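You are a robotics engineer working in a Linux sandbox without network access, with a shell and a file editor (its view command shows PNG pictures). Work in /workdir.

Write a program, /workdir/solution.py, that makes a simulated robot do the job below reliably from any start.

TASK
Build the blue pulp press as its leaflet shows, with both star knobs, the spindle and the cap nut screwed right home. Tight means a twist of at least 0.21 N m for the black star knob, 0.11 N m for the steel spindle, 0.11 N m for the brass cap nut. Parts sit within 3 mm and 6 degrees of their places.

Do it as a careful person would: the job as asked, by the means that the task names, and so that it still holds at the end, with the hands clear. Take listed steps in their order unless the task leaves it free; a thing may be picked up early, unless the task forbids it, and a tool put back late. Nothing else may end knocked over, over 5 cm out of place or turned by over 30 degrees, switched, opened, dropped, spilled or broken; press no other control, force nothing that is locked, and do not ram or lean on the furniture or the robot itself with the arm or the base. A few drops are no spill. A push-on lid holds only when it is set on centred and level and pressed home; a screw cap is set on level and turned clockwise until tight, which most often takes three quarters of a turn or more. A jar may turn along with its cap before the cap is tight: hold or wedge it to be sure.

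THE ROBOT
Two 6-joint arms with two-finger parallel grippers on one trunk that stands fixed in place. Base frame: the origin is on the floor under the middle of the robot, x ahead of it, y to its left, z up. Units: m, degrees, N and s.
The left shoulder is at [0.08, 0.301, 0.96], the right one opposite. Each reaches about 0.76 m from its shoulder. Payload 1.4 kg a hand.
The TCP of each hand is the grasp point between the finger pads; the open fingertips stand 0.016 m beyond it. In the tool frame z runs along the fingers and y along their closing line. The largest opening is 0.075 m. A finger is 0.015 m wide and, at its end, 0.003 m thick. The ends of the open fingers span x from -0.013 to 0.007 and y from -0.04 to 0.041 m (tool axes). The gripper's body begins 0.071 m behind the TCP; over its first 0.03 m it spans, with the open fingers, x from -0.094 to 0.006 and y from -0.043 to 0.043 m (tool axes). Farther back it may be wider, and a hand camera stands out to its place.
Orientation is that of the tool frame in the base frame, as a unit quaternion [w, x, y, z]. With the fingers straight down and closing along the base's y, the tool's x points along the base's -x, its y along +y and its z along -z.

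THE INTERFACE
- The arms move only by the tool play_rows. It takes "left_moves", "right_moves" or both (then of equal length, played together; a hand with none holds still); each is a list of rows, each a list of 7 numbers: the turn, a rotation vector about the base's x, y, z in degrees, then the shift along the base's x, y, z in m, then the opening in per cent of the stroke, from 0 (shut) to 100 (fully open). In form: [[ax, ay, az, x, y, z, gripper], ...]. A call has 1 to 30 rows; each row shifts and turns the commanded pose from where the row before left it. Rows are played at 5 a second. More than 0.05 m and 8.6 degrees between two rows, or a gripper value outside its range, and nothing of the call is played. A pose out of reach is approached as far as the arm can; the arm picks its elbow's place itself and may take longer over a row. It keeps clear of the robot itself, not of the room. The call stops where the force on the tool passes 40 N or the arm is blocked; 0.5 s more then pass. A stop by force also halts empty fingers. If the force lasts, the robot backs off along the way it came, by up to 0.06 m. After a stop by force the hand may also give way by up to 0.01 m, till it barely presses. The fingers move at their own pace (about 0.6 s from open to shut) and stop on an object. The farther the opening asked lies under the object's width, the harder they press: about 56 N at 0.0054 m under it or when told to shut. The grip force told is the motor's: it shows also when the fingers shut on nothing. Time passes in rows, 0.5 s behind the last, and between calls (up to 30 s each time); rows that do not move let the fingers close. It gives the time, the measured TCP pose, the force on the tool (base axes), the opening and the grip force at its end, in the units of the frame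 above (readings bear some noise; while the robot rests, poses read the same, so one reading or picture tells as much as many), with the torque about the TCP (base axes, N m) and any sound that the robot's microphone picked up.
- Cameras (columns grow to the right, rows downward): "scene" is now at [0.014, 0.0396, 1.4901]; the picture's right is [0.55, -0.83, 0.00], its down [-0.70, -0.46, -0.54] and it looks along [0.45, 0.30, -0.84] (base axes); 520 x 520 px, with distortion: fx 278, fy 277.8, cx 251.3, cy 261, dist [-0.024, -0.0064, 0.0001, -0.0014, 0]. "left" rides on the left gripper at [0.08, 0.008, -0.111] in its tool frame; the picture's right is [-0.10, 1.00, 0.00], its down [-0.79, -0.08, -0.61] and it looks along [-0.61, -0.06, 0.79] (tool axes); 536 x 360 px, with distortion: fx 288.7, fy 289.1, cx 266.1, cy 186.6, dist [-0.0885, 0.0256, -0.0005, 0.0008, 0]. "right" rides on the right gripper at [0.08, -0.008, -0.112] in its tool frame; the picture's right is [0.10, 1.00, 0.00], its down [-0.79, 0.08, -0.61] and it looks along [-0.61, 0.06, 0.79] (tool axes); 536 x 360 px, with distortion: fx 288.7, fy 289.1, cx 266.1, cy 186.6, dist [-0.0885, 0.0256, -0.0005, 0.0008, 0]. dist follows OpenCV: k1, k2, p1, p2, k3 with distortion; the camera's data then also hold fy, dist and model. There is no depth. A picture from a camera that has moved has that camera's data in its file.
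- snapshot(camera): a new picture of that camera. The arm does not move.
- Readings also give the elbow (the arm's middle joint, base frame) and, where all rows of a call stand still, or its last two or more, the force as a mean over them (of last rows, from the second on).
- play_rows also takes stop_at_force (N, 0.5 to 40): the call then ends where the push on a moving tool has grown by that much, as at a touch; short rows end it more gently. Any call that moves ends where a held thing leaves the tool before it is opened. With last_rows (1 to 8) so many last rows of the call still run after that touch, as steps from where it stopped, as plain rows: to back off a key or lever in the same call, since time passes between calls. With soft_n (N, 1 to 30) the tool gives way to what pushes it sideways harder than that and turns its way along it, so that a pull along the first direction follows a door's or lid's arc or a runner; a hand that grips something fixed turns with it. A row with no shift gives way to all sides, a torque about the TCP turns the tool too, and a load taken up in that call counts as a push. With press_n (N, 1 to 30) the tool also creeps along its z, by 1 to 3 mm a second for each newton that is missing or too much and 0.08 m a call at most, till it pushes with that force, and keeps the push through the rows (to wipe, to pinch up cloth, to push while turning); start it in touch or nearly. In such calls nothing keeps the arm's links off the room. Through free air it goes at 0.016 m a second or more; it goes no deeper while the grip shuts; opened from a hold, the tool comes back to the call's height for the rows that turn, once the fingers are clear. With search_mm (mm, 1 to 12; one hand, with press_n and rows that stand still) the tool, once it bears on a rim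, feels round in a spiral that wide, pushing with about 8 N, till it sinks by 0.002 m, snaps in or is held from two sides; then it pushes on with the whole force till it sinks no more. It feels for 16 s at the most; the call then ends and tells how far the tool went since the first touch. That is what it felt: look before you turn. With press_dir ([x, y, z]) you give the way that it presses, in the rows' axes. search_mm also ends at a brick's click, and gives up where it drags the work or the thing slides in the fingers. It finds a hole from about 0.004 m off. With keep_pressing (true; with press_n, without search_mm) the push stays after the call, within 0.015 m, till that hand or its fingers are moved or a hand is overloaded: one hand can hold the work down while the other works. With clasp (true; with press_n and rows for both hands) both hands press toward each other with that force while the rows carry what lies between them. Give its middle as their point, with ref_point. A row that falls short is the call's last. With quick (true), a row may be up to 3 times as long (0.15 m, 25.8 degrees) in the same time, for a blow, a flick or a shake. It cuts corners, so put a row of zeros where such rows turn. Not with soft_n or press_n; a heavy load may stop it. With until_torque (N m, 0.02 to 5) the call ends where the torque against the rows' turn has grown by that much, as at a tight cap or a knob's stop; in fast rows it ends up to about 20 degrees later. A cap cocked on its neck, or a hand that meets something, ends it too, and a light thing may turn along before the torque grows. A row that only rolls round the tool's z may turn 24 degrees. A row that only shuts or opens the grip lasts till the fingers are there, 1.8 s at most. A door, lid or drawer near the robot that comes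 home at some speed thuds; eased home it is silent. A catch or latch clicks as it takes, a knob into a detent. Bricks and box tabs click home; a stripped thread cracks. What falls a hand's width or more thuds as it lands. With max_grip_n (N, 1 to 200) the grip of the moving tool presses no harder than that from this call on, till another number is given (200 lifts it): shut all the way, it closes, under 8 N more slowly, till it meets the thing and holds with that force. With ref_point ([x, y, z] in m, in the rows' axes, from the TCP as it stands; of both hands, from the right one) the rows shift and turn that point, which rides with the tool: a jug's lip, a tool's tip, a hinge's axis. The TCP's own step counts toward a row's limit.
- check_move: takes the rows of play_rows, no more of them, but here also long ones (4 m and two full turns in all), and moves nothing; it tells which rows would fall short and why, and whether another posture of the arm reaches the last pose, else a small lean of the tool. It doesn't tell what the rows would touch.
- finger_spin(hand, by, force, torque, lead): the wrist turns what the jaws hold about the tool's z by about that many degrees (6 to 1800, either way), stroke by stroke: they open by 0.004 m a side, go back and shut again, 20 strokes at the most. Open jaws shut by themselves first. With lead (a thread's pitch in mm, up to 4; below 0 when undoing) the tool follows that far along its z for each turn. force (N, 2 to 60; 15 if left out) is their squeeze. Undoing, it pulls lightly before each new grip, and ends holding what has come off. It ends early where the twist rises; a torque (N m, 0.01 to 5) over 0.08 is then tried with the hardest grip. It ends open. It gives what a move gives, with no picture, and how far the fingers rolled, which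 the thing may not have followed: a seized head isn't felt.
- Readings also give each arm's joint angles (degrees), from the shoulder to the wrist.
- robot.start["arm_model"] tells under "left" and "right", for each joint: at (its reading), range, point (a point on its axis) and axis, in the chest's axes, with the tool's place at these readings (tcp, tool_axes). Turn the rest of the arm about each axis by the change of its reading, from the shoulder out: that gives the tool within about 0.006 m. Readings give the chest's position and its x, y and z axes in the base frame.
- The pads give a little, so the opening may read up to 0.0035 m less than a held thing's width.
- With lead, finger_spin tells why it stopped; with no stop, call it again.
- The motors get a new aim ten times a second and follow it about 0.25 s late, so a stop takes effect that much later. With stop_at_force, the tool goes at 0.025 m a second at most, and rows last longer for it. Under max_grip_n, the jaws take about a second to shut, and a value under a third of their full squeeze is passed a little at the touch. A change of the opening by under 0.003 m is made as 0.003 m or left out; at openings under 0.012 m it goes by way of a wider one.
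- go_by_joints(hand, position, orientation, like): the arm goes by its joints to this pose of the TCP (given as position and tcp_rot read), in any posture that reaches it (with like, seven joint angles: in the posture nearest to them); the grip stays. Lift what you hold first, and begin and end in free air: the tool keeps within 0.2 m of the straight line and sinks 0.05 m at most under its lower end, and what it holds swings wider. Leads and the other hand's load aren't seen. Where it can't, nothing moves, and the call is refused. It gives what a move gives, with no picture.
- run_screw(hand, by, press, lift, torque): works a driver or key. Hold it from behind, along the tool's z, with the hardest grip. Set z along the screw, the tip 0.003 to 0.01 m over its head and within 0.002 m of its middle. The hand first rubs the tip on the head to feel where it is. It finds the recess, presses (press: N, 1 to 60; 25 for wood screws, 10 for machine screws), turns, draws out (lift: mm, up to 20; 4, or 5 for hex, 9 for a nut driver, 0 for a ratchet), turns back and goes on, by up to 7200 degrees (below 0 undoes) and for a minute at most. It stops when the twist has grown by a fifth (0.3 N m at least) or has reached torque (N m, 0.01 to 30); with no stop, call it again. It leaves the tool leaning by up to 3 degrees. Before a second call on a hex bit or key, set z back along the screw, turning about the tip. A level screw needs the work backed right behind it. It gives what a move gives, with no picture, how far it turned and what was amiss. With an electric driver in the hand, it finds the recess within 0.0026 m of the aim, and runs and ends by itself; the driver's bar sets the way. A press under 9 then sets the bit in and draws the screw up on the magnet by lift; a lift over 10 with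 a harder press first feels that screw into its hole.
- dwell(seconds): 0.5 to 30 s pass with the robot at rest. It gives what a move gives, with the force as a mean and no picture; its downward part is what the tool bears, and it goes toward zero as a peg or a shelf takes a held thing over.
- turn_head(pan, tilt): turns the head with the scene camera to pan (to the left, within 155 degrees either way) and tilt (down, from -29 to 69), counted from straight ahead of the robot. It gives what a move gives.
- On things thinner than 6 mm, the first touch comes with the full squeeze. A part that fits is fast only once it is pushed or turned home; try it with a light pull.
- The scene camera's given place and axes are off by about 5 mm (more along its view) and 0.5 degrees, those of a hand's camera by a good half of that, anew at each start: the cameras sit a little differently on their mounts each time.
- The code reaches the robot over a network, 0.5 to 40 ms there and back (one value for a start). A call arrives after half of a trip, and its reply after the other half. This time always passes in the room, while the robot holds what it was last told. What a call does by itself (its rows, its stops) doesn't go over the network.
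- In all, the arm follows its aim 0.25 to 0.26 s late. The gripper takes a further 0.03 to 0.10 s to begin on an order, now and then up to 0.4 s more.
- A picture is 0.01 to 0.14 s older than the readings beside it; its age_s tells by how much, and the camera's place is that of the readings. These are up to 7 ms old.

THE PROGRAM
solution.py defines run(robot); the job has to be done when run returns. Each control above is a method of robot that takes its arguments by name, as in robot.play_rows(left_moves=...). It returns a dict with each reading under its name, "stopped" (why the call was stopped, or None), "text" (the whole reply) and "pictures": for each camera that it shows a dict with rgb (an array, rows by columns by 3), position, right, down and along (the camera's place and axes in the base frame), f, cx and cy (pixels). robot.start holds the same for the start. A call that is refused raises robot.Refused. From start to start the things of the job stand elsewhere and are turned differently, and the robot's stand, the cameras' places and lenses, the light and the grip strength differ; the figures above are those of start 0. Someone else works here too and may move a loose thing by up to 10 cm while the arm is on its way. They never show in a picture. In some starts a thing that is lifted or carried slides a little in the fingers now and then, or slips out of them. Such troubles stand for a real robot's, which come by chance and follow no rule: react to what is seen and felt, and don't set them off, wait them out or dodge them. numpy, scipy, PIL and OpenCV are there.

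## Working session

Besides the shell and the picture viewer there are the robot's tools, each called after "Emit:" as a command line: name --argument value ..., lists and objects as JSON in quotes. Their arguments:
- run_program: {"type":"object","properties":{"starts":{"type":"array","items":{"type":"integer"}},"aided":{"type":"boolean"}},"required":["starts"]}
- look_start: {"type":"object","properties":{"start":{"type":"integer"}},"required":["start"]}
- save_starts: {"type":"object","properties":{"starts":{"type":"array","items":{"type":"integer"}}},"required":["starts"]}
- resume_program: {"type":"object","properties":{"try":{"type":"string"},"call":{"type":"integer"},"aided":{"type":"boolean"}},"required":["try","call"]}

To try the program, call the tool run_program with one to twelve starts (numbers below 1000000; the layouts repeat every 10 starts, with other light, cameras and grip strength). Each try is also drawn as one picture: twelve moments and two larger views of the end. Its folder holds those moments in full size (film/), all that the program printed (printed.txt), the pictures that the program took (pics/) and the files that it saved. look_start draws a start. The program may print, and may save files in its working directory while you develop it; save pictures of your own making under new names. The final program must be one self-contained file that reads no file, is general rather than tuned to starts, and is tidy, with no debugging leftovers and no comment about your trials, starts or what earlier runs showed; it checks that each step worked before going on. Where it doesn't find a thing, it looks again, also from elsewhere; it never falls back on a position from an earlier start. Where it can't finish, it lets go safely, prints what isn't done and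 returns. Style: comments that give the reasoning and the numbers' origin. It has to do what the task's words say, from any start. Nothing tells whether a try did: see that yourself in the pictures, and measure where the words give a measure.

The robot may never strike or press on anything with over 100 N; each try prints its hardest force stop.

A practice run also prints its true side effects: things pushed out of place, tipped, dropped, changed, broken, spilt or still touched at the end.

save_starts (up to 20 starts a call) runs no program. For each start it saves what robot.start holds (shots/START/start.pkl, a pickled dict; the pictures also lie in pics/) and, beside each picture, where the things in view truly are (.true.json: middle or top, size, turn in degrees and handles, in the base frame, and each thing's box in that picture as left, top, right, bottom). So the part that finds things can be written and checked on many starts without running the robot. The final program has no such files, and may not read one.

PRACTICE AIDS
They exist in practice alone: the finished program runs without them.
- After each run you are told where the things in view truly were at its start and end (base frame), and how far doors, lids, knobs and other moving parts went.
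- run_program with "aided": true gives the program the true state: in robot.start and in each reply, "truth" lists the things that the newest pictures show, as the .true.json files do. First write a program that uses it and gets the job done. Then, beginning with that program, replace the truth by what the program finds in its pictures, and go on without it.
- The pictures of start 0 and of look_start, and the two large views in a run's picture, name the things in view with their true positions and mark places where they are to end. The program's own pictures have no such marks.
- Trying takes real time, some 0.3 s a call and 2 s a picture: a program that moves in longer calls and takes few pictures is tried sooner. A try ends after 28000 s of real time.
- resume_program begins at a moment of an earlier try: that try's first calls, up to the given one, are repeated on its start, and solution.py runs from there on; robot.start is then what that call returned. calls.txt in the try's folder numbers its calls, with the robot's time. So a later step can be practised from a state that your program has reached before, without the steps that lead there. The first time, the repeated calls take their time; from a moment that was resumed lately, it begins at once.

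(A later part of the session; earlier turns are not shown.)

```bash
cd /workdir && cat src/75_planning.py src/20_parts.py
```

```text
# -------------------------------------------------------------------- choosing the grasps
# The press stands too far off for fingers that point straight down. So the hand is tilted
# about its closing line: the pads stay upright, and a part stays as level as it was taken.

PINCH = np.array([0, 0, 8 * MM])    # where the pads hold a part, in the tool's frame
TIP = shift(z=0.016)                # the fingers' ends
FOOT = np.array([0, 0, 10 * MM])    # where a pillar meets a part that it is to draw along
SHAFT = 9.8 * MM                    # of the spindle, between its collar and its tip
SPINS = np.arange(0.0, 360, 7.5)


class Grasp(NamedTuple):
    unspun: np.ndarray      # the tool's pose in the part's frame
    width: float
    worth: float = 1        # less for those that are only a makeshift

    def tool(self, spin):
        return turn("z", spin) @ self.unspun

    def gape(self, spare):
        return min(self.width + (spare / 2 if self.width == SHAFT else spare), WIDEST)


@functools.cache
def grasps(name):
    """All ways to hold a part, and a table over them and the spins about the part's axis
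    of how good they are: 0 where the hand would meet the part short of its pads."""
    part, pinch = PARTS[name], shift(*-PINCH)
    tilted = turn("y", -np.arange(-180, 180, 5)) @ DOWN
    found = [Grasp(at(z=part.pinch) @ T @ pinch, part.width * MM) for T in tilted]
    if name in TUMBLES:
        # Once it has fallen over, the table may leave room for the very fingertips only.
        found += [Grasp(at(z=part.pinch - 5) @ T @ at(z=-12), part.width * MM, 0.4) for T in tilted]
    if name == "spindle":
        # Where it lies across the reach, the fingertips take its collar by the two faces.
        found += [Grasp(at(16, z=44) @ turn("y", -90) @ turn("z", roll) @ pinch, 15.5 * MM, 0.9)
                  for roll in (90, -90)]
        # Its shaft may be within reach where the collar is not.
        found += [Grasp(at(z=66.5) @ turn("y", -tilt) @ DOWN @ at(z=-11), SHAFT, 0.5)
                  for tilt in range(-70, -15, 5)]
    good = np.zeros((len(found), len(SPINS)))
    for row, grasp in zip(good, found):
        balls = np.r_[finger_balls(grasp.width + 4 * MM), body_balls(1)[3]]
        P = carried(grasp.tool(SPINS), balls[:, :3]).reshape(-1, 3)
        clear = SHAPES[name].distance(P).reshape(len(SPINS), -1) > balls[:, 3]
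        row[:] = grasp.worth * clear.all(1)
    return found, good


class Carry(NamedTuple):
    """One pick and place: the spins are about the part's axis, at its start and its goal."""
    thing: Thing
    arm: Arm
    grasp: Grasp
    spin: float
    spin_there: float
    origin: np.ndarray      # where the part is taken from
    stop: np.ndarray        # a resting place on the way, or None for the part's seat


class Pull(NamedTuple):
    """A stroke that draws a part nearer, with the shut fingertips or with a pillar's foot."""
    arm: Arm
    hoe: Carry              # the pillar's, or None
    start: np.ndarray       # poses of the hook, counted from the part's origin
    end: np.ndarray


class Planner(Survey):

    setbacks = 0        # with each one the choice gets more random, so as not to repeat it

    def ease(self, arm, tools, opening, rise, thing):
        """How comfortably an arm reaches tool poses, and those up to `rise` above them: 0 where
        it can't, and 1 with supple joints and 8 mm round the hand."""
        Q = arm.joints(np.array([tools, raised(tools, rise / 2), raised(tools, rise),
                                 shift(z=rise) @ tools]))
        ease = supple(arm, Q).min(0).clip(0, 1)
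        for q in Q:
            if ease.any():
                room = self.clearance(arm, q[ease > 0], finger_balls(opening), [thing], alone=True)
                ease[ease > 0] = np.minimum(ease[ease > 0], np.clip((room - MM) / (7 * MM), 0, 1))
        return ease

    def holds(self, thing, T, rise=0.05, spare=0.018):
        """The ease of a part's grasps at the pose T: a table over arms, grasps and spins."""
        found, good = grasps(thing.name)
        tools = T @ np.array([grasp.tool(SPINS) for grasp in found])
        # A tilt of 25 degrees reaches well. Pads that lean by over 30 degrees can't get round
        # a lying part, but for a shaft that has room under it.
        good = good * (1 - (155 - lean(tools)) ** 2 / 8000) * (lean(tools) > 105)
        good *= np.abs(tools[..., 2, 1]) < [[0.8 * (lean(T) > 45) if g.width == SHAFT else 0.5]
                                            for g in found]
        table = np.zeros((len(self.arms),) + good.shape)
        for ease, arm in zip(table, self.arms):
            for gape in {grasp.gape(spare) for grasp in found}:
                chosen = (good > 0) & np.array([[grasp.gape(spare) == gape] for grasp in found])
                ease[chosen] = good[chosen] * self.ease(arm, tools[chosen], gape, rise, thing)
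        chance = min(0.25 * self.setbacks, 0.8)
        return table * self.dice.uniform(1 - chance, 1, table.shape[:2] + (1,))

    def holds_at(self, thing, seat, rise, spare):
        """The same for work on the press. Tilted backwards, a hand has its camera looking
        straight down, where it can't tell heights nor parts from their shadows."""
        backwards = np.array([[grasp.unspun[2, 0]] for grasp in grasps(thing.name)[0]])
        return self.holds(thing, seat.T, rise, spare) * np.clip(1 - 2 * backwards, 0.05, 1)

    def resting_places(self, thing):
        """Poses in which a part could be put down for a new grasp: among the places where
        the parts first lay, the free one that is handiest for each arm, and for both."""
        P = self.bench
        room = np.min([apart(t, P + 5 * MM * UP) for t in self.things if t is not thing], 0)
        room -= thing.shape.radius
        away = np.array([norm((P - shoulder(arm.side))[:, :2]) for arm in self.arms])
        rests, places = [LYING if thing.name == "spindle" else np.eye(4)], []
        if lean(thing.T) > 30 and thing.name in TUMBLES:
            rests.append(resting(thing.name, TUMBLES[thing.name][0]))
        rests = [turn("z", yaw) @ rest for rest in rests
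                 for yaw in range(0, 360, 30 if lean(rest) or PARTS[thing.name].turns else 360)]
        for distance in (*away, away.max(0)):
            merit = np.minimum(room, 0.07) - 0.5 * np.abs(distance - 0.35) - 9 * (room < 0.012)
            if merit.max() > -1:
                places += list(shift(*P[merit.argmax()]) @ rests)
        return places

    def plan(self, thing, seat, begun=None, early=False):
        """The next carry towards a part's seat, or None if no hand gets at the part. It ends
        on the table if it's too `early` for the part, or if it was `begun` and went wrong."""
        part, found = PARTS[thing.name], grasps(thing.name)[0]
        period = len(SPINS) // part.turns if part.turns else 1

        def kept(table):
            # A part keeps its grasp through a carry, but for the spins that look alike.
            return neighbourly(table).reshape(-1, len(SPINS) // period, period)

        def link(a, b):
            return np.sqrt(a.max(1) * b.max(1))

        start = kept(self.holds(thing, thing.T, *headroom(thing, thing.parent)))
        goal, stop = kept(self.holds_at(thing, seat, *headroom(thing, True))), None
        direct = -1 if begun or early else link(start, goal).max()
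        if begun:
            held = np.zeros((len(self.arms), len(found), len(SPINS)))
            row = [grasp is begun.grasp for grasp in found]
            held[self.arms.index(begun.arm), row, SPINS == begun.spin] = 1
            start = kept(held)
        if direct < 0.45 and start.any():
            places = self.resting_places(thing) + ([begun.origin] if begun else [])
            tables = [kept(self.holds(thing, T)) for T in places]
            onward = [link(a, goal).max() for a in tables]
            onward = [max(onward[i], *[0.6 * min(link(a, b).max(), more)
                                       for b, more in zip(tables, onward)])
                      for i, a in enumerate(tables)]
            # A part that is in the hand has to be put down, even where nothing comes of it.
            merit = [0.6 * np.sqrt(link(start, a).max() * (more + 0.01 * bool(begun)))
                     for a, more in zip(tables, onward)]
            self.note("staging", direct, max(merit, default=0), max(onward, default=0))
            if max(merit, default=0) > direct:
                goal, stop = tables[np.argmax(merit)], places[np.argmax(merit)]
        merit = link(start, goal)
        if not merit.any() or (stop is None and direct < 0):
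            return None
        row, column = np.unravel_index(merit.argmax(), merit.shape)
        spins = [SPINS[table[row, :, column].argmax() * period + column] for table in (start, goal)]
        self.note("plan", thing.name, merit.max(), row // len(found), row % len(found) * 5 - 180, *spins, stop is None)
        return Carry(thing, self.arms[row // len(found)], found[row % len(found)], *spins,
                     begun.origin if begun else thing.T, stop)

    def plan_rake(self, thing):
        """The best pull for a part that lies too far off to be pinched, or None. Where the
        fingertips only just get behind it, a pillar in the fingers adds 50 mm to them."""
        arm = min(self.arms, key=lambda a: norm(shoulder(a.side) - thing.T[:3, 3]))
        hoes, best = [], (-np.inf, None)
        for pillar in self.named("pillar"):
            ease = neighbourly(self.holds(pillar, pillar.T)[self.arms.index(arm)])
            row, column = np.unravel_index(ease.argmax(), ease.shape)
            if ease.any() and pillar is not thing and not pillar.parent:
                grasp, spin = grasps("pillar")[0][row], SPINS[column]
                hoes.append((ease.max(), Carry(pillar, arm, grasp, spin, spin, pillar.T, pillar.T)))
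        hoes = [None] + [hoe for _, hoe in sorted(hoes, key=lambda option: option[0])[-1:]]
        for (worth, draw), hoe, side in itertools.product(self.draws(thing, arm), hoes, (-1, 1)):
            worth -= 0.1 * bool(hoe)
            if worth + 0.7 > best[0]:
                margin, pull = self.pull(thing, arm, hoe, draw, side)
                if margin > 0 and worth + min(margin, 0.7) > best[0]:
                    best = worth + min(margin, 0.7), pull
        return best[1]

    def draws(self, thing, arm):
        """Ways in which a part could be drawn over the table, the worthiest first. Each is as
        long as it takes to make the part easy to pinch, if nothing is in the way so far."""
        heading, found = bearing(thing.T[:3, 3] - shoulder(arm.side)), []
        skin = carried(thing.T, thing.shape.skin)
        others = [t for t in self.things if t is not thing]
        for aside in range(-60, 61, 20):
            ways = -np.outer(np.arange(0.02, 0.091, 0.01), turn("z", heading + aside)[:3, 0])
            free = [all(apart(t, skin + way).min() > 0 for t in others) for way in ways]
            ways = ways[np.cumprod(free) > 0][2:]
            if len(ways):
                # The part falls 25 mm short: the hook starts in the air, and the soft arm trails.
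                ends = shift(*(ways - 0.025 * unit(ways)).T) @ thing.T
                eased = [self.holds(thing, T).max() for T in ends]
                worth = 2 * np.minimum(eased, 0.4) - 3 * norm(ways) - abs(aside) / 300
                found.append((worth.max(), ways[worth.argmax()]))
        return sorted(found, key=lambda option: -option[0])

    def pull(self, thing, arm, hoe, draw, side):
        """The best pull along `draw` and the worst of its margins: 0 where it just works, and 1
        with ease. The hand is rolled to one `side`, so that its body stays off the table."""
        centre, spared = spot_under(thing, self.table), [hoe.thing] if hoe else []
        outward = bearing(centre - shoulder(arm.side))
        near = [t for t in self.things
                if t not in spared and apart(t, centre + 5 * MM * UP) < thing.shape.radius + 0.09]
        hook, girth, (tips, shanks) = TIP, 0, np.split(finger_balls(0), [30])
        if hoe:
            held = inverse(hoe.grasp.tool(hoe.spin))
            hook, girth = shift(*carried(held, FOOT)), hoe.grasp.width / 2
            tips = np.concatenate([Tube.ring(girth - 2 * MM, z * MM)[0][::2]
                                   for z in (2, 7, 13, 20, 28)])
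            tips = np.c_[carried(held, tips), np.full(len(tips), 2 * MM)]
            shanks = finger_balls(2 * girth)
        P, r = tips[:, :3], tips[:, 3]

        def stages(X, more=0):
            """Tool poses over the start, and at the start, middle and end. The hook is aimed
            `up` mm over the table, which stops it if that is less than 0."""
            yaw, tilt, roll, along, across, up = X.T
            T = shift(*centre) @ turn("z", bearing(-draw)) @ at(along, across)
            facing = turn("z", outward + yaw) @ turn("y", -tilt) @ DOWN @ turn("z", roll)
            T[:, :3, :3] = facing[:, :3, :3]
            # The hand ends steeper than it began, so that the wrist stays where it is.
            twist = np.r_[-220 * np.cross(UP, draw), draw]
            T = np.array([nudged(T, share * twist) for share in (0, 0, 0.5, 1)]) @ inverse(hook)
            lowest = (carried(T, P)[..., 2] - r).min(-1)
            T[..., 2, 3] += self.table + np.maximum(up + more, 0) * MM - lowest
            T[0, :, 2, 3] += top(thing) - self.table + 0.012
            return T

        def merit(X):
            T = stages(X)
            Q, B = arm.joints(T), carried(T[1], P)
            spare = np.min([apart(t, B + rise * MM * UP) - r
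                            for t in near for rise in (5, 11)], (0, 2))
            B = carried(stages(X, 3)[1], P)     # the hand may be this much too high
            # A hook that slopes over a rim meets it later, and draws it along all the same.
            bite = np.max([r - apart(thing, B + ahead * MM * unit(draw))
                           for ahead in (8, 13, 18)], 0)
            touch = (B[np.arange(len(B)), bite.argmax(1)] - centre) / MM
            room = np.min([self.clearance(arm, q, shanks, spared + [thing], True) for q in Q], 0)
            # The push goes through the part's middle, and so low that nothing topples.
            margins = np.minimum([
                1.3 * supple(arm, Q).min(0), (room / MM - 7) / 8, (spare / MM - 1) / 5,
                (bite.max(1) / MM - 2) / 3, 1.5 - np.abs(np.cross(touch, unit(draw))[:, 2]) / 4,
                (19 - touch[:, 2]) / 5], 1)
            return margins.min(0) + 0.1 * margins.mean(0) - 0.1

        # Random pulls first; then the best are varied, by less and less.
        reach, wide = (thing.shape.radius + girth) / MM + 8, girth / MM + 10
        low, high = np.array([[-50, 25, 57 * side - 58, -reach, -wide, -3],
                              [50, 80, 57 * side + 58, reach, wide, 9]])
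        X = self.dice.uniform(low, high, (12000, 6))
        T = stages(X)[:2]
        ends = carried(T[1], hook[:3, 3])
        X = X[(arm.leeway(arm.joints(T)).min(0) > 0) & (apart(thing, ends) > girth + 2 * MM)
              & (apart(thing, ends + 13 * MM * unit(draw)) < girth + 2 * MM)][:600]
        if len(X) == 0:
            return 0, None
        for scatter in np.geomspace(0.07, 0.01, 14):
            best = X[np.argsort(-merit(X))[:25]]
            varied = self.dice.normal(self.dice.choice(best, 200), scatter * (high - low))
            X = np.r_[best, varied.clip(low, high)]
        path = shift(*-thing.T[:3, 3]) @ at(z=2 * min(X[0, 5], 0)) @ stages(X[:1])[1::2, 0]
        self.note("rake", bool(hoe), merit(X[:1])[0], (draw * 1e3).round().tolist(), X[0].round().tolist())
        return merit(X[:1])[0], Pull(arm, hoe, *(path @ hook))

    def plan_strokes(self, thing, seat):
        """The arm, the grasp and the run of spins that turn a part best. A long stroke saves
        regrips, but its ends must not be awkward."""
        table = self.holds_at(thing, seat, PARTS[thing.name].thread * MM + 0.03, 0.012)
        worst, best = table, (0,)
        for n in range(1, 19):
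            worst = np.minimum(worst, np.roll(table, n, -1))
            merit = np.minimum(worst, 0.7) * n / (n + 4) + 0.05 * worst
            if merit.max() > best[0]:
                best = (merit.max(), n, *np.unravel_index(merit.argmax(), merit.shape))
        if not best[0]:
            raise Mishap(f"no hand can turn the {thing.name}")
        _, n, side, row, first = best
        self.note("strokes", thing.name, best[0], side, row * 5 - 180, SPINS[first], n * 7.5)
        return self.arms[side], grasps(thing.name)[0][row], SPINS[first] - SPINS[:n + 1]


def supple(arm, Q):
    """0 where a joint is at the end of its use, and 1 with 15 degrees to each limit. The elbow
    gets more: near full stretch it opens by a degree for each mm that the goal is off."""
    return np.minimum((arm.leeway(Q) - 2) / 13, (Q[..., 2] - arm.offset[2] - CROOK - 12) / 24)


def headroom(thing, guided):
    """How far a part must be lifted to come free, and how much wider than it the fingers open."""
    return (PARTS[thing.name].entry * MM + 0.03, 0.008) if guided else (0.05, 0.018)


def raised(tool, rise):
    """A tool pose moved up along the plane of its pads."""
    up = UP - tool[..., 2:3, 1] * tool[..., :3, 1]
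    return pose(tool[..., :3, :3], tool[..., :3, 3] + rise * up / up[..., 2:])


def apart(thing, P):
    """The distances of points from a thing."""
    return thing.shape.distance(carried(inverse(thing.T), P.reshape(-1, 3))).reshape(P.shape[:-1])


def top(thing):
    return carried(thing.T, thing.shape.skin)[:, 2].max()


def neighbourly(ease):
    """Prefers the middle of a range of good spins."""
    return np.where(ease > 0, 0.6 * ease + 0.4 * np.mean(
        [np.roll(ease, k, -1) for k in range(-4, 5)], 0), 0)


# ------------------------------------------------------------------------ the press
# Sizes in mm, measured in close pictures of the parts. Each part's origin is the middle
# of its underside as it sits in the press. The base's x runs through both rods and its
# tongue points along -y.

RODS = (-75, 75)
ROD_TOP = 176
CUP_RING = -82.4

SHAPES = {
    "base": Shape(
        Prism(0, 11.5, box(-97.7, 97.7, -53.7, 53.7, 18), seen="bt"),
        Prism(0, 11.5, box(-30.8, 30.8, -112.7, 0, 18), seen="bt"),
        Tube(11.5, 16.8, 24.5, 22.4, at=at(y=CUP_RING), seen="o"),
        Tube(11.5, 46, 39.2, top=30.3, seen="bs"),
        Tube(46, 52.5, 48.4, seen=""),
        Tube(46, 61, 51.7, 48.2, seen="btos"),
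        *[Tube(11.5, 62, 15.4, top=11.9, at=at(x)) for x in RODS],
        *[Tube(62, ROD_TOP, 4, at=at(x), seen="ts") for x in RODS]),
    "cup": Shape(Tube(1.4, 32.4, 20, 19.9, top=23, seen="btos"), Tube(0, 2, 19, seen="")),
    "dish": Shape(
        Tube(0, 21.6, 46, 43, seen="btos"), Tube(0, 4, 43, seen="t"), Tube(4, 13, 3, seen="s"),
        Tube(45, 74.8, 6.8, 3.2, at=at(z=7.7) @ turn("x", 90), seen="tos"),
        *[Prism(4, 12, box(35, 43, -4, 4), at=turn("z", a), seen="")
          for a in (45, 135, 225, 315)]),
    "disc": Shape(Tube(0, 14, 29, 4.1)),
    "basket": Shape(Tube(0, 60, 34, 31)),
    "ram": Shape(Tube(0, 8, 30), Tube(8, 60, 10.6)),
    "pillar": Shape(Tube(0, 80, 10, 5.3)),
    "yoke": Shape(
        Prism(0, 18, box(-66, -10, -10, 10), seen="bt"),
        Prism(0, 18, box(10, 66, -10, 10), seen="bt"),
        Tube(0, 18, 17.9, 8, seen="bts"), Tube(18, 22, 13, 9, seen="btos"),
        *[Tube(0, 18, 14.9, 4.5, at=at(x)) for x in RODS]),
    "knob": Shape(
        Prism(7, 21, rounded([(10.8 * np.sin(a), -10.8 * np.cos(a))
                              for a in np.radians(range(0, 360, 72))], 5.7)),
        Tube(0, 7, 9, seen="bs"), Tube(20.5, 21, 4, seen="t")),
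    "spindle": Shape(
        Tube(0, 2, 4.8, top=6.4, seen="b"), Tube(2, 36.2, 6.5, seen="s"), Tube(36.2, 51.6, 14.2),
        Tube(51.6, 74.4, 4.9, seen="ts"), Tube(74.4, 86, 2.8, seen="ts")),
    "wheel": Shape(Tube(0.5, 7.5, 40, 31), Tube(0, 23.7, 13.1, 5.4, seen="tos")),
    "nut": Shape(Tube(0, 12, 12.5), Tube(12, 15.8, 11.1, top=9, seen="s"),
                 Tube(15.8, 19.6, 9, top=3, seen="s")),
    "holder": Shape(
        Prism(0, 7.5, box(-26, 26, -75, 75, 6), seen="bt"),
        Tube(7.5, 47, 14, 8, at=at(y=52), seen="btos"),
        *[Tube(7.5, 30, 3.5, at=at(y=y), seen="") for y in (-4, -54)]),
    "leaflet": Shape(
        Prism(-8, 0, box(-213, 213, -5, 320), at=at(z=6) @ turn("x", 56), seen=""),
        Outline([(-213, 100, 0), (-213, 0, 0), (213, 0, 0), (213, 100, 0)],
                at=at(z=6) @ turn("x", 52))),
}


class Part(NamedTuple):
    """How a part is held and where it goes; lengths in mm."""
    pinch: float        # height at which the fingers take it
    width: float        # its width there
    squeeze: float      # N
    weight: float       # N, from its size and material
    host: str           # the part that guides it to its place
    seats: list         # that place, in the host's frame
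    entry: float        # height over the seat at which the host begins to guide it
    play: float         # how far off centre it still goes in
    turns: int = 0      # how many turned positions look and fit alike; 0 for a round part
    thread: float = 0   # height over the seat at which it stops sliding and must be turned
    pitch: float = 0
    tight: float = 0    # N m, as the task asks


# In the order of the leaflet.
PARTS = {
    "cup": Part(24, 45, 12, 0.2, "base", [at(y=CUP_RING, z=11.5)], 5.3, 2),
    "dish": Part(16, 6, 40, 0.8, "base", [at(z=52.5)], 8.5, 2, turns=1),
    "disc": Part(12.5, 58, 25, 0.3, "dish", [at(z=4)], 9, 1),
    "basket": Part(48, 68, 25, 0.8, "dish", [at(z=4)], 14, 1),
    "ram": Part(54, 21, 30, 0.3, "basket", [at(z=14)], 46, 1),
    "pillar": Part(60, 20, 30, 0.5, "base", [at(x, z=62) for x in RODS], ROD_TOP - 62, 1.3),
    "yoke": Part(15, 36, 40, 0.8, "base", [at(z=142)], ROD_TOP - 142, 0.8, turns=2),
    "knob": Part(15.5, 32, 20, 0.2, "base", [at(x, z=160) for x in RODS], ROD_TOP - 160, 1,
                 thread=7.5, pitch=1.25, tight=0.21),
    "spindle": Part(46, 29, 30, 0.8, "yoke", [at(z=-10.2)], 32.2, 1,
                    thread=11.4, pitch=2, tight=0.11),
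    "wheel": Part(21, 26, 30, 0.4, "spindle", [at(z=52)], 34, 1),
    "nut": Part(14, 25, 20, 0.3, "spindle", [at(z=76)], 10, 1, thread=6, pitch=1, tight=0.11),
}
```

```bash
cd /workdir && cat src/50_arm.py; sed -n 150,345p src/10_shapes.py
```

```text
# ----------------------------------------------------------------------- moving an arm

class Mishap(Exception):
    """A step went wrong in a way that a fresh attempt may put right."""


class Halted(Mishap):
    """The robot has ended a move early."""


class Lost(Mishap):
    """A thing has to be looked for before the next attempt."""

    def __init__(self, thing, why):
        super().__init__(why)
        self.thing = thing


class Arm:
    """One arm, driven joint by joint.

    The robot follows rows of tool poses, but its errors belong to the joints: each reads a
    fixed angle wrong (`offset`) and trails its aim by its friction, and the whole arm sits a
    little askew on the trunk (`stand`). So all motion is planned in true joint angles, and
    the aim leads each moving joint by the lag that it will have.
    """

    PLAY = np.array([0.18, 0.06, 0, 0.03, 0.09, 0.07])      # a link trails its motor by this
    SCATTER = np.array([0.04, 0.1, 0.1, 0.35, 0.25, 0.2])   # of a joint's smallest moves

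    def __init__(self, robot, name):
        self.robot, self.name, self.side = robot, name, SIDES[name]
        self.offset, self.held, self.gripped = np.zeros(6), None, 0
        self.stand = self.usual_stand = np.eye(4)
        self.learnt = np.zeros((2, 6))      # lag beyond the usual, going down and going up
        self.way, self.reading, self.trail = np.ones(6), 0, 0
        self.read(robot.start)
        self.aim, self.asked = self.reading, WIDEST
        self.mount = inverse(self.hand.T) @ camera_pose(robot.start["pictures"][name])

    def read(self, reply):
        w, x, y, z = reply[self.name + "_tcp_rot"]
        T = pose(Rotation.from_quat([x, y, z, w]).as_matrix(), reply[self.name + "_position"])
        before, self.reading = self.reading, joints_for(self.side, T)
        self.trail = np.clip(self.trail + self.reading - before, -self.PLAY, self.PLAY)
        self.posture = reply[self.name + "_joint angles"]
        self.opening = max(reply[self.name + "_grip_width"], 0)
        self.twist = reply[self.name + "_moment"][2]    # against a clockwise turn, from above
        self.renew()

    def renew(self):
        """A new frame for the hand, so that earlier pictures keep theirs."""
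        self.q = self.reading + self.offset - self.trail
        self.hand = Frame(self.pose(self.q))
        if self.held:
            self.held.parent = self.hand

    def believe(self):
        """Keeps, for the moves near here, what a picture has shown of the hand's pose."""
        self.stand = self.hand.T @ inverse(tool_pose(self.side, self.q))

    def pose(self, q):
        return self.stand @ tool_pose(self.side, q)

    def joints(self, T):
        return joints_for(self.side, inverse(self.stand) @ T)

    def balls(self, q, *riders):
        centres, radii = arm_balls(self.side, q, *riders)
        return carried(self.stand, centres), radii

    def leeway(self, q):
        return leeway(q - self.offset)

    def lead(self, q, way, push=np.zeros(6)):
        """Degrees by which the aim must lead joints that move `way` (1, -1, or 0 to rest in
        the middle of their friction). The shoulder's friction grows with the reach. `push`
        is a twist and a force to bear on the work, besides the weight of what is held."""
        T = self.pose(q)
        reach = norm((T[:3, 3] - shoulder(self.side))[:2])
        friction = np.array([0.45, 0.3 + 2.4 * reach, 1.0, 0.8, 0.85, 0.8])
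        if self.held:
            weight = np.array([0, 0, PARTS[self.held.name].weight])
            lever = carried(T @ self.held.local, self.held.shape.centre) - T[:3, 3]
            push = push + np.r_[np.cross(lever, weight), weight]
        effort = jacobian(self.side, q).T @ np.r_[push[:3], np.degrees(push[3:])] / STIFFNESS
        learnt = self.learnt.mean(0) + way * (self.learnt[1] - self.learnt[0]) / 2
        return way * (friction + self.PLAY) + learnt + effort

    def play(self, aims, rest=0, **options):
        """Sends aims (joint angles as read) as rows, split to stay within a row's limits."""
        grip, rows = 100 * self.asked / WIDEST, []
        aims = attainable(np.reshape(aims, (-1, 6)))
        poses = tool_pose(self.side, np.array([self.aim, *aims]))
        for step in gap(poses[:-1], poses[1:]) if len(aims) else ():
            n = 1 + int(max(norm(step[:3]) / 8.55, norm(step[3:]) / 0.049))
            rows += [[*(step / n), grip]] * n
        rows += [[0] * 6 + [grip]] * rest
        calls = -(-len(rows) // 30)
        for i in range(calls):
            part = rows[i * len(rows) // calls:(i + 1) * len(rows) // calls]
            try:
                reply = self.robot.play_rows(**{self.name + "_moves": part}, **options)
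            except self.robot.Refused as refusal:
                self.rebase()
                raise Halted(f"the {self.name} arm refused a move: {refusal}")
            self.read(reply)
            hindered = reply["stopped"] or "leant on" in reply["text"]
            if hindered or "out of reach" in reply["text"]:
                self.rebase()
                if hindered or len(aims):       # rows that stand still only lose their aim
                    raise Halted(f"the {self.name} arm {reply['stopped'] or 'was hindered'}")
        if len(aims):
            self.aim = aims[-1]

    def rebase(self):
        """Rows count from the robot's own aim, which isn't known after a call that ended early,
        and drifts by some mm over many calls. A move by the joints, to where the arm is
        anyway, sets it anew."""
        self.aim = attainable(self.reading + self.lead(self.q, np.zeros(6)))
        T = tool_pose(self.side, self.aim)
        x, y, z, w = Rotation.from_matrix(T[:3, :3]).as_quat()
        try:
            self.read(self.robot.go_by_joints(hand=self.name, position=T[:3, 3].tolist(),
                                              orientation=[w, x, y, z], like=list(self.posture)))
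        except self.robot.Refused:
            self.aim = self.reading

    def aims_along(self, path, push=np.zeros(6)):
        """The aims for a path of true angles. Friction holds a joint best that has under 0.1
        degrees to go in all, if its aim leaves it in peace."""
        aims, reached, way = [], self.q, np.zeros(6)
        for q in path:
            moves = np.abs(q - reached) > np.where((q - reached) * way > 0, 0, 0.1)
            way = np.where(moves, np.sign(q - reached), way)
            reached = np.where(moves, q, reached)
            aims.append(np.where(way, reached - self.offset, self.reading)
                        + self.lead(q, way, push))
        self.way = way
        return aims

    def paced(self, corners, pace):
        """Rows through the corners that start and end gently. At a pace of 1 the fastest
        row takes the hand 35 mm or turns a joint 7 degrees."""
        Q = np.array([self.q, *corners])
        steps = np.diff(Q, axis=0)
        travel = [norm(jacobian(self.side, q + d / 2)[3:] @ d) for q, d in zip(Q, steps)]
        cost = np.maximum(np.array(travel) / 0.035, np.abs(steps).max(1) / 7) / pace + 1e-6
        run = np.r_[0, np.cumsum(cost)]
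        rows = np.arange(4 + int(run[-1])) + 0.5
        done = np.cumsum(np.minimum(np.minimum(rows / 3, rows[::-1] / 4), 1))
        return np.stack([np.interp(run[-1] * done / done[-1], run, q) for q in Q.T], 1)

    def move(self, corners, pace=1.0, free=True, rest=3, push=np.zeros(6)):
        """Moves through joint angles. In free air, what is left over teaches the lags."""
        path = self.paced(corners, pace)
        lately = path[-1] - (path[-5] if len(path) > 4 else self.q)
        self.play(self.aims_along(path, push), rest)
        if free:
            self.learn(path[-1], lately * self.way > 0.4, 0.5)

    def relax(self):
        """Puts the aims in the middle of the joints' friction, where nothing creeps."""
        self.play([self.reading + self.lead(self.q, np.zeros(6))])

    def learn(self, goal, joints, gain):
        miss = np.clip(goal - self.q, -1, 1) * joints
        self.learnt[(self.way > 0).astype(int), np.arange(6)] += gain * miss
        self.learnt = self.learnt.clip(-1.5, 1.5)

    def trim(self, goal, slack, point=np.zeros(3), tries=12):
        """Nudges the tool's `point` to within `slack` (a twist) of its place at the pose
        `goal`. A joint sticks and then jumps, so only those move whose gain outweighs their
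        scatter (which grows by a fifth of the step), and from rest they are first aimed a
        little short. Returns what is left, in units of the slack."""
        subsets = np.array(list(itertools.product((False, True), repeat=6)))
        way, short = np.zeros(6), np.zeros(6)
        for tried in range(tries + 1):
            here = self.hand.T @ shift(*point)
            miss = gap(here, goal @ shift(*point)) / slack
            if np.abs(miss).max() < 1 or tried == tries:
                break
            J = jacobian(self.side, self.q, here[:3, 3]) / slack[:, None]
            lever, Js = norm(J.T), J * subsets[:, None]
            Jt = np.swapaxes(Js, 1, 2)
            moves = np.linalg.solve(Jt @ Js + np.diag((0.2 * lever) ** 2),
                                    Jt @ miss[:, None])[..., 0]
            cost = (norm(moves @ J.T - miss) ** 2
                    + norm(lever * np.hypot(subsets * self.SCATTER, 0.2 * moves)) ** 2)
            step = moves[1 + cost[1:].argmin()]
            going_on, way = np.sign(step) == way, np.sign(step)
            rested = self.reading + self.lead(self.q, 0.75 * way) + 0.7 * step
            creep = self.aim + way * np.maximum(0.8 * np.abs(step), 0.06 + short)
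            before = self.q
            self.play([np.where(going_on & (way != 0), creep, rested)], 2)
            short = np.where((self.q - before) * way < 0.05, 0.08, 0)
        self.relax()
        return np.abs(miss).max()

    def sunk(self, q, depth, point):
        """The angles q with the shoulder moved so far that the tool's `point` is lower."""
        rate = jacobian(self.side, q, carried(self.pose(q), point))[5, 1]
        return q - [0, depth / rate, 0, 0, 0, 0]

    def sink(self, depth, point):
        """The last millimetres down are left to the shoulder, while friction holds the other
        joints: that way nothing jumps aside."""
        self.move([self.sunk(self.q, depth, point)], 0.05, free=False)

    def line(self, goal):
        """Joint angles along a straight line from here to a tool pose."""
        twist = gap(self.hand.T, goal)
        n = 2 + int(max(norm(twist[3:]) / 0.01, norm(twist[:3]) / 4))
        return self.joints(nudged(self.hand.T, np.outer(np.linspace(0, 1, n)[1:], twist)))

    def rise(self, height, pace=0.3):
        """Straight up, as far as the joints allow."""
        path = self.line(shift(z=height) @ self.hand.T)
        path = path[np.cumprod(self.leeway(path) > -2) > 0]
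        if len(path):
            self.move(path, pace, free=False)

    def grip(self, opening, force=200):
        self.asked = min(opening, WIDEST)
        self.play([], 1, max_grip_n=force)

    def riders(self, opening=None):
        """Balls for the fingers and for what they hold, in the tool's frame."""
        balls = finger_balls(self.opening if opening is None else opening)
        if self.held:
            skin = carried(self.held.local, self.held.shape.skin)
            balls = np.r_[balls, np.c_[skin, np.zeros(len(skin))]]
        return balls


def camera_pose(picture):
    axes = np.array([picture["right"], picture["down"], picture["along"]]).T
    return squared(pose(axes, picture["position"]))
    @staticmethod
    def ring(r, z):
        a = 2 * np.pi * steps(2 * np.pi * r, 12)
        c, s = np.cos(a), np.sin(a)
        return np.c_[r * c, r * s, z + 0 * a], np.c_[-s, c, 0 * a]

    def rims(self):
        for key, r, z in (("b", self.r0, self.z0), ("t", self.r1, self.z1),
                          ("o", self.bore, self.z1), ("u", self.bore, self.z0)):
            if key in self.seen and r > 0:
                yield self.ring(r, z)

    def skin(self):
        heights = np.linspace(self.z0, self.z1, 2 + int((self.z1 - self.z0) / (15 * MM)))
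        return np.concatenate([self.ring(self.radius(z), z)[0][::4] for z in heights])

    def sides(self, eye):
        r, d = self.radius(eye[2]), norm(eye[:2])
        if "s" in self.seen and abs(r) < d:
            for a in np.arctan2(eye[1], eye[0]) + np.array([-1, 1]) * np.arccos(r / d):
                u = np.array([np.cos(a), np.sin(a)])
                yield segment(np.r_[self.r0 * u, self.z0], np.r_[self.r1 * u, self.z1])

    def blocks(self, P, D, slack):
        """Whether the segments from P to P + D run through it, deeper than `slack`."""
        dz = np.where(np.abs(D[:, 2]) < 1e-9, 1e-9, D[:, 2])
        ends = (np.array([[self.z0 + slack], [self.z1 - slack]]) - P[:, 2]) / dz
        t0, t1 = np.maximum(ends.min(0), 0), np.minimum(ends.max(0), 1)
        p, d = P[:, :2], D[:, :2]
        nearest = np.clip(-(p * d).sum(1) / ((d * d).sum(1) + 1e-15), t0, t1)
        t = np.stack([t0, nearest, t1])
        r = norm(p + d * t[..., None])
        inside = (r < self.radius(P[:, 2] + t * dz) - slack).any(0)
        return (t1 > t0) & inside & (r.max(0) > (self.bore + slack if self.bore else -1))

    def distance(self, P):
        r, z = norm(P[:, :2]), P[:, 2]
        aside = r - self.radius(np.clip(z, self.z0, self.z1))
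        return outside(np.maximum(aside, self.bore - r) if self.bore else aside,
                       np.maximum(z - self.z1, self.z0 - z))


class Hull:
    """The convex body round some points, with no edges to match."""

    def __init__(self, corners, at=np.eye(4)):
        self.corners, self.at = np.array(corners) * MM, at
        self.planes = np.unique(ConvexHull(self.corners).equations.round(9), axis=0)

    def rims(self):
        return ()

    def sides(self, eye):
        return ()

    def skin(self):
        return self.corners

    def blocks(self, P, D, slack):
        rate = D @ self.planes[:, :3].T
        rate[np.abs(rate) < 1e-9] = 1e-9
        t = -(P @ self.planes[:, :3].T + self.planes[:, 3] + slack) / rate
        return np.where(rate < 0, t, 0).max(1) < np.where(rate > 0, t, 1).min(1).clip(None, 1)

    def distance(self, P):
        return (P @ self.planes[:, :3].T + self.planes[:, 3]).max(1)


class Prism(Hull):
    """A convex outline drawn up along z."""

    def __init__(self, z0, z1, outline, at=np.eye(4), seen="bts"):
        super().__init__([(x, y, z) for z in (z0, z1) for x, y in outline], at)
        self.loops, self.seen = self.corners.reshape(2, -1, 3), seen

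    def rims(self):
        for key, loop in zip("bt", self.loops):
            if key in self.seen:
                sides = np.roll(loop, -1, 0) - loop
                run = np.r_[0, np.cumsum(norm(sides))]
                along = steps(run[-1])[:, 0] * run[-1]
                i = np.searchsorted(run, along) - 1
                yield loop[i] + unit(sides[i]) * (along - run[i])[:, None], unit(sides[i])

    def sides(self, eye):
        if "s" in self.seen:
            low, high = self.loops
            a = wrapped(bearing(low - eye) - bearing(low.mean(0) - eye))
            for i in (a.argmin(), a.argmax()):
                yield segment(low[i], high[i])

    def skin(self):
        return np.concatenate([self.corners] + [P[::5] for P, _ in self.rims()])


class Outline(Hull):
    """A line of edges that hides nothing."""

    def __init__(self, corners, at=np.eye(4)):
        self.corners, self.at = np.array(corners) * MM, at

    def rims(self):
        return [segment(a, b) for a, b in zip(self.corners, self.corners[1:])]

    def blocks(self, P, D, slack):
        return np.zeros(len(P), bool)

    def distance(self, P):
        return np.ones(len(P))


def segment(a, b):
    t = steps(norm(b - a))
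    return a + t * (b - a), np.tile(unit(b - a), (len(t), 1))


def outside(a, b):
    """Distance from a body, given the distances across it and along it."""
    return np.where((a > 0) & (b > 0), np.hypot(a, b), np.maximum(a, b))


def rounded(centres, r):
    """Outline round circles of radius r whose centres are listed anticlockwise."""
    c = np.array(centres, float)
    facing = bearing(np.roll(c, -1, 0) - c) - 90
    points = []
    for centre, start, end in zip(c, np.roll(facing, 1), facing):
        a = np.radians(start + np.linspace(0, (end - start) % 360, 5))
        points += list(centre + r * np.c_[np.cos(a), np.sin(a)])
    return points


def box(x0, x1, y0, y1, r=0):
    corners = [(x1 - r, y0 + r), (x1 - r, y1 - r), (x0 + r, y1 - r), (x0 + r, y0 + r)]
    return rounded(corners, r) if r else corners


def at(x=0, y=0, z=0):
    return shift(x * MM, y * MM, z * MM)


class Shape:
    """Solids that make up one rigid thing."""

    def __init__(self, *solids):
        self.solids = [(s, inverse(s.at)) for s in solids]
        self.skin = np.concatenate([carried(s.at, s.skin()) for s in solids])
        self.centre = (self.skin.min(0) + self.skin.max(0)) / 2
        self.radius = norm(self.skin - self.centre).max()
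        self.rims = [(np.zeros((0, 3)),) * 2]
        for s in solids:
            middle = s.skin().mean(0)[2]
            for P, tangent in s.rims():
                # Where a rim only runs through a neighbouring solid there is no edge.
                probe = carried(s.at, P + [0, 0, MM] * np.sign(middle - P[:, 2:]))
                open_ = np.ones(len(P), bool)
                for other, back in self.solids:
                    if other is not s:
                        open_ &= other.distance(carried(back, probe)) > -0.1 * MM
                self.rims.append((carried(s.at, P[open_]), tangent[open_] @ s.at[:3, :3].T))

    def edges(self, eye):
        """Points on its edges as seen from `eye`, and the edges' directions there."""
        found = self.rims + [(carried(s.at, P), tangent @ s.at[:3, :3].T)
                             for s, back in self.solids
                             for P, tangent in s.sides(carried(back, eye))]
        return [np.concatenate(a) for a in zip(*found)]

    def hides(self, P, eye):
        hidden = np.zeros(len(P), bool)
        near = np.flatnonzero(passing(P, eye, self.centre[None])[:, 0] < self.radius + MM)
        for s, back in self.solids if len(near) else ():
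            Q = carried(back, P[near])
            hidden[near] |= s.blocks(Q, carried(back, eye) - Q, 0.3 * MM)
        return hidden

    def distance(self, P):
        return np.min([s.distance(carried(back, P)) for s, back in self.solids], 0)


def passing(P, eye, centres):
    """How near the lines of sight from `eye` to the points P pass the centres."""
    D, C = P - eye, centres - eye
    along, length = D @ C.T, (D * D).sum(1)[:, None] + 1e-12
    t = np.clip(along / length, 0, 1)
    return np.sqrt(np.maximum((C * C).sum(1) - 2 * t * along + t * t * length, 0))


class Thing(Frame):
    def __init__(self, name, shape, T, parent=None):
        super().__init__(T, parent)
        self.name, self.shape = name, shape

    def hides(self, P, eye):
        back = inverse(self.T)
        return self.shape.hides(carried(back, P), carried(back, eye))
```

```bash
cd /workdir && cat u3.py; python3 u3.py | tail -60; cat dev/log.py | head -120
```

```text
import re,glob,sys,collections
T=collections.defaultdict(list)
for f in sorted(glob.glob('runs/029_*/dev.txt')):
    name=None;n=0;last=-1
    for l in open(f):
        m=re.match(r'\[(\d+)\] (\w+) (.*)',l)
        if not m:continue
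        c,k,rest=int(m[1]),m[2],m[3]
        if k=='plan':name=rest.split()[0];tilt=rest.split()[3];n=0;ds=[]
        if k=='depth':
            if c>last+1:n+=1
            last=c;ds.append(round(float(rest.split()[0])*1e3,1))
        if k=='seat':T[name].append((n,f[5:-8],tilt,ds,rest))
        if k=='mishap' and "won't go in" in rest:T[name].append((99,f[5:-8],tilt,ds,''))
for k,v in T.items():
    print(k,sorted(collections.Counter(x[0] for x in v).items()))
    for x in v:
        if x[0]>2:print('    ',*x)
print(sorted(float(x[4].strip('[]').split()[-1]) for x in T['knob'] if x[4]))
print(sorted(x[3][-1] for x in T['knob'] if x[4]))
print(sorted(float(x[4].strip('[]').split()[-1]) for x in T['nut'] if x[4]))
print(sorted(x[3][-1] for x in T['nut'] if x[4]))
cup [(1, 10)]
dish [(1, 10)]
disc [(1, 10)]
basket [(1, 10)]
ram [(1, 10)]
pillar [(1, 20)]
yoke [(1, 10)]
knob [(1, 17), (2, 1), (4, 2)]
     4 029_start144 45 [0.5, 1.3, 1.2, 0.0, 5.0] [ -0.3   0.6 -58.9  -0.1   0.1 -10.3]
     4 029_start146 45 [-0.3, 0.7, 1.1, 1.3, 8.5] [  0.3  -2.  -19.4   0.7  -0.7  -6.4]
spindle [(1, 10)]
wheel [(1, 10)]
nut [(1, 6), (2, 1), (3, 2), (4, 1), (99, 4)]
     99 029_start140 35 [2.0, 2.3, 2.3, 2.2, -0.8, -0.2, 0.2, 1.2, 1.7, 0.1] 
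     99 029_start141 45 [-7.5, -6.8, -4.5, -4.4, -2.8, -3.1, -6.6] 
     99 029_start141 25 [-0.6, -1.1, 0.6, -2.8, -5.4, -4.9, -5.3] 
     99 029_start141 25 [-7.4, -2.1, -3.2, -3.5, -2.3, -2.5, -1.4] 
     3 029_start141 45 [0.7, -0.5, 4.2] [ -11.4   -6.3 -139.4   -9.7   -4.4   -9.4]
     3 029_start144 45 [-0.9, -1.3, 4.3] [  -1.4   -2.4 -127.3   -0.9   -0.7   -5.8]
     4 029_start146 50 [-0.3, 0.1, -0.9, 3.9] [ -3.2   2.1  22.5  -0.7  -0.9 -11.8]
[-10.3, -8.9, -8.6, -8.5, -8.2, -8.1, -8.0, -7.9, -7.6, -7.6, -7.6, -7.4, -7.3, -7.3, -7.2, -7.2, -7.2, -7.0, -6.6, -6.4]
[4.1, 5.0, 5.1, 5.2, 5.3, 5.5, 5.8, 5.8, 6.4, 6.4, 6.7, 6.7, 7.0, 7.3, 7.4, 7.9, 8.0, 8.5, 9.0, 9.1]
[-11.8, -9.4, -7.6, -7.3, -7.2, -6.8, -6.6, -6.0, -5.9, -5.8]
[2.9, 3.1, 3.1, 3.3, 3.3, 3.9, 4.1, 4.2, 4.3, 4.4]
import pickle, time, traceback, re, resource
np.set_printoptions(suppress=True,precision=2,linewidth=170)
class Done(Exception):pass
LIMIT=[3600]
class Tap:
    def __init__(s,robot):
        s.r=robot;s.start=robot.start;s.Refused=robot.Refused;s.calls=[];s.truth={};s.last=robot.start;s.t0=time.time();s.note(robot.start)
    def note(s,r):
        T=r.get('truth') or []
        s.now=T
        for t in T: s.truth[(t['name'],tuple(np.round(t['centre'],3)))]=t
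    def __getattr__(s,n):
        if n.startswith('__'): raise AttributeError(n)
        f=getattr(s.r,n)
        def g(**k):
            if time.time()-s.t0>LIMIT[0]: LIMIT[0]+=200;raise Done('wall limit')
            r=f(**k);s.note(r)
            if 't' in r and 'left_position' in r:s.last=r
            s.calls.append((n,k,{a:b for a,b in r.items() if a not in('pictures',)}))
            odd=[l for l in r.get('text','').split('\n') if re.search('sound|heard|thud|crack|click',l)]
            if r.get('stopped') or odd or 'out of reach' in r.get('text',''): say('   !',n,r.get('stopped'),odd,r.get('sound'),[(r.get(a+'_moment'),r.get(a+'_ft_force')) for a in SIDES if a+'_moves' in k])
            return r
        return g
    def __reduce__(s): return (dict,())
MOVES=[]
_move=Arm.move
def move(self,corners,pace=1.0,free=True,*a,**k):
    q0=self.q.copy();r=_move(self,corners,pace,free,*a,**k)
    MOVES.append(dict(arm=self.name,q0=q0,goal=np.array(corners[-1]),q=self.q.copy(),aim=self.aim.copy(),read=self.reading.copy(),way=self.way.copy(),free=free,held=self.held and self.held.name,rest=k.get('rest',3),pace=pace));return r
Arm.move=move
def _gs(s): return {k:v for k,v in s.__dict__.items() if k!='slope'}
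def _ss(s,d): s.__dict__.update(d);s.slope=slopes(s.rgb)
View.__getstate__=_gs;View.__setstate__=_ss
class Pk(pickle.Pickler):
    def persistent_id(s,o):
        if isinstance(o,Shape):
            for k,v in SHAPES.items():
                if v is o:return 'S'+k
        if o is TRUNK:return 'T'
        if isinstance(o,Tap):return 'R'
    def reducer_override(s,o):
        if isinstance(o,type) and o.__name__ in globals() and globals()[o.__name__] is o and o.__module__==Shape.__module__: return (eval,("__import__('builtins').SOL['%s']"%o.__name__,))
        return NotImplemented
import builtins;builtins.SOL=globals()
def dump(o,f):
    with open(f,'wb') as h: Pk(h).dump(o)
LOGF=open('dev.txt','w')
def say(*a): print(*a,file=LOGF,flush=True)
import os
os.makedirs('my',exist_ok=True)
def overlay(v,subjects,things,sc=2,gamma=0.8):
    im=cv2.resize((255*(v.rgb/255.)**gamma).astype(np.uint8),None,fx=sc,fy=sc,interpolation=cv2.INTER_CUBIC)
    for t in subjects:
        P,uv,n,sh=v.edges(t,things)
        if not len(P):continue
        d,w=v.match(uv,n,2)
        for p,ok in zip(uv,(abs(d)<1)&(w>0.1)):
            x,y=((p+.5)*sc-.5).round().astype(int);im[y:y+2,x:x+2]=(0,255,0) if ok else (255,0,0)
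    return im
NOTE=[0]
def fmt(x):
    if isinstance(x,np.ndarray) and x.shape==(6,): return str((x*[1,1,1,1e3,1e3,1e3]).round(1))
    if isinstance(x,(float,np.floating)): return '%.4f'%x if abs(x)<.1 else '%.2f'%x
    if isinstance(x,(tuple,list)): return ' '.join(map(fmt,x))
    return str(x)
def note(s,kind,*a):
    if a and (isinstance(a[0],View) or isinstance(a[0],list) and isinstance(a[0][0],View)):
        V=a[0] if isinstance(a[0],list) else [a[0]];S=a[1] if isinstance(a[1],list) else [a[1]];NOTE[0]+=1
        for i,v in enumerate(V): cv2.imwrite('my/%03d_%d.jpg'%(NOTE[0],i),overlay(v,S,s.things)[:,:,::-1])
        dump(dict(kind=kind,views=V,subjects=S,things=s.things,truth=s.robot.now,arms=s.arms),'my/%03d.pkl'%NOTE[0])
        a=('#%d'%NOTE[0],)+a[2:]
        if S[-1].parent in [x.hand for x in s.arms] and S[-1].name in PARTS: a+=('inhand',(carried(S[-1].local,[0,0,PARTS[S[-1].name].pinch*MM])*1e3).round(1),np.degrees(np.arctan2(-S[-1].local[0,2],-S[-1].local[2,2])).round(1))
    say('[%d]'%(len(s.robot.calls)+s.robot.base),kind,fmt(a))
Room.note=note
Tap.base=0
_trim=Arm.trim
def trim(s,goal,slack,point=np.zeros(3),*aa,**k):
    o=[];p=s.play
    def play(*a,**k):
        p(*a,**k);o.append((gap(s.hand.T@shift(*point),goal@shift(*point))[3:]*1e3).round(1).tolist())
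    o.append((gap(s.hand.T@shift(*point),goal@shift(*point))[3:]*1e3).round(1).tolist())
    s.play=play
    try: r=_trim(s,goal,slack,point,*aa,**k)
    finally: del s.play
    say('   trim',str(o[:-1]).replace(' ','').replace('],[',' '),'rot',gap(s.hand.T,goal)[:3].round(1));return r
Arm.trim=trim
def checkpoint(s,tag):
    n=len(s.robot.calls)+s.robot.base;dump(s,'my/at%d.pkl'%n);say('== checkpoint',tag,n,'t',s.robot.last['t'],'wall',round(time.time()-s.robot.t0),'cpu',round(time.process_time()),'MB',resource.getrusage(0).ru_maxrss//1000)
class Up(pickle.Unpickler):
    def persistent_load(s,k): return SHAPES[k[1:]] if k[0]=='S' else TRUNK if k=='T' else s.R
def restore(R,f):
    u=Up(open(f,'rb'));u.R=R;R.base=int(f.split('/at')[1][:-4]);return u.load()
def truth_of(s,name):
    return [(t['centre'],t.get('yaw'),t.get('tilt')) for t in s.robot.now if t['name'].endswith(name)]
START=int(os.getcwd().split('start')[-1].split('/')[0]) if 'start' in os.getcwd() else -1
say('start',START,os.getcwd())
def true_pose(s,name):
    """truth of the newest pictures, in the program's frame"""
    T=list(s.robot.truth.values());b=[t for t in T if t['name'].endswith('base')][-1];t=[t for t in T if t['name'].endswith(name)][-1]
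    TB=shift(*b['centre'][:2],.74)@turn('z',b['yaw']+0.)@at(y=29.5);c=np.array(t['centre'])
    P=shift(*c)@turn('z',t.get('yaw',0)+0.)@turn('y',-t['tilt'])@at(z=-43)
    return s.base.T@inverse(TB)@P
```

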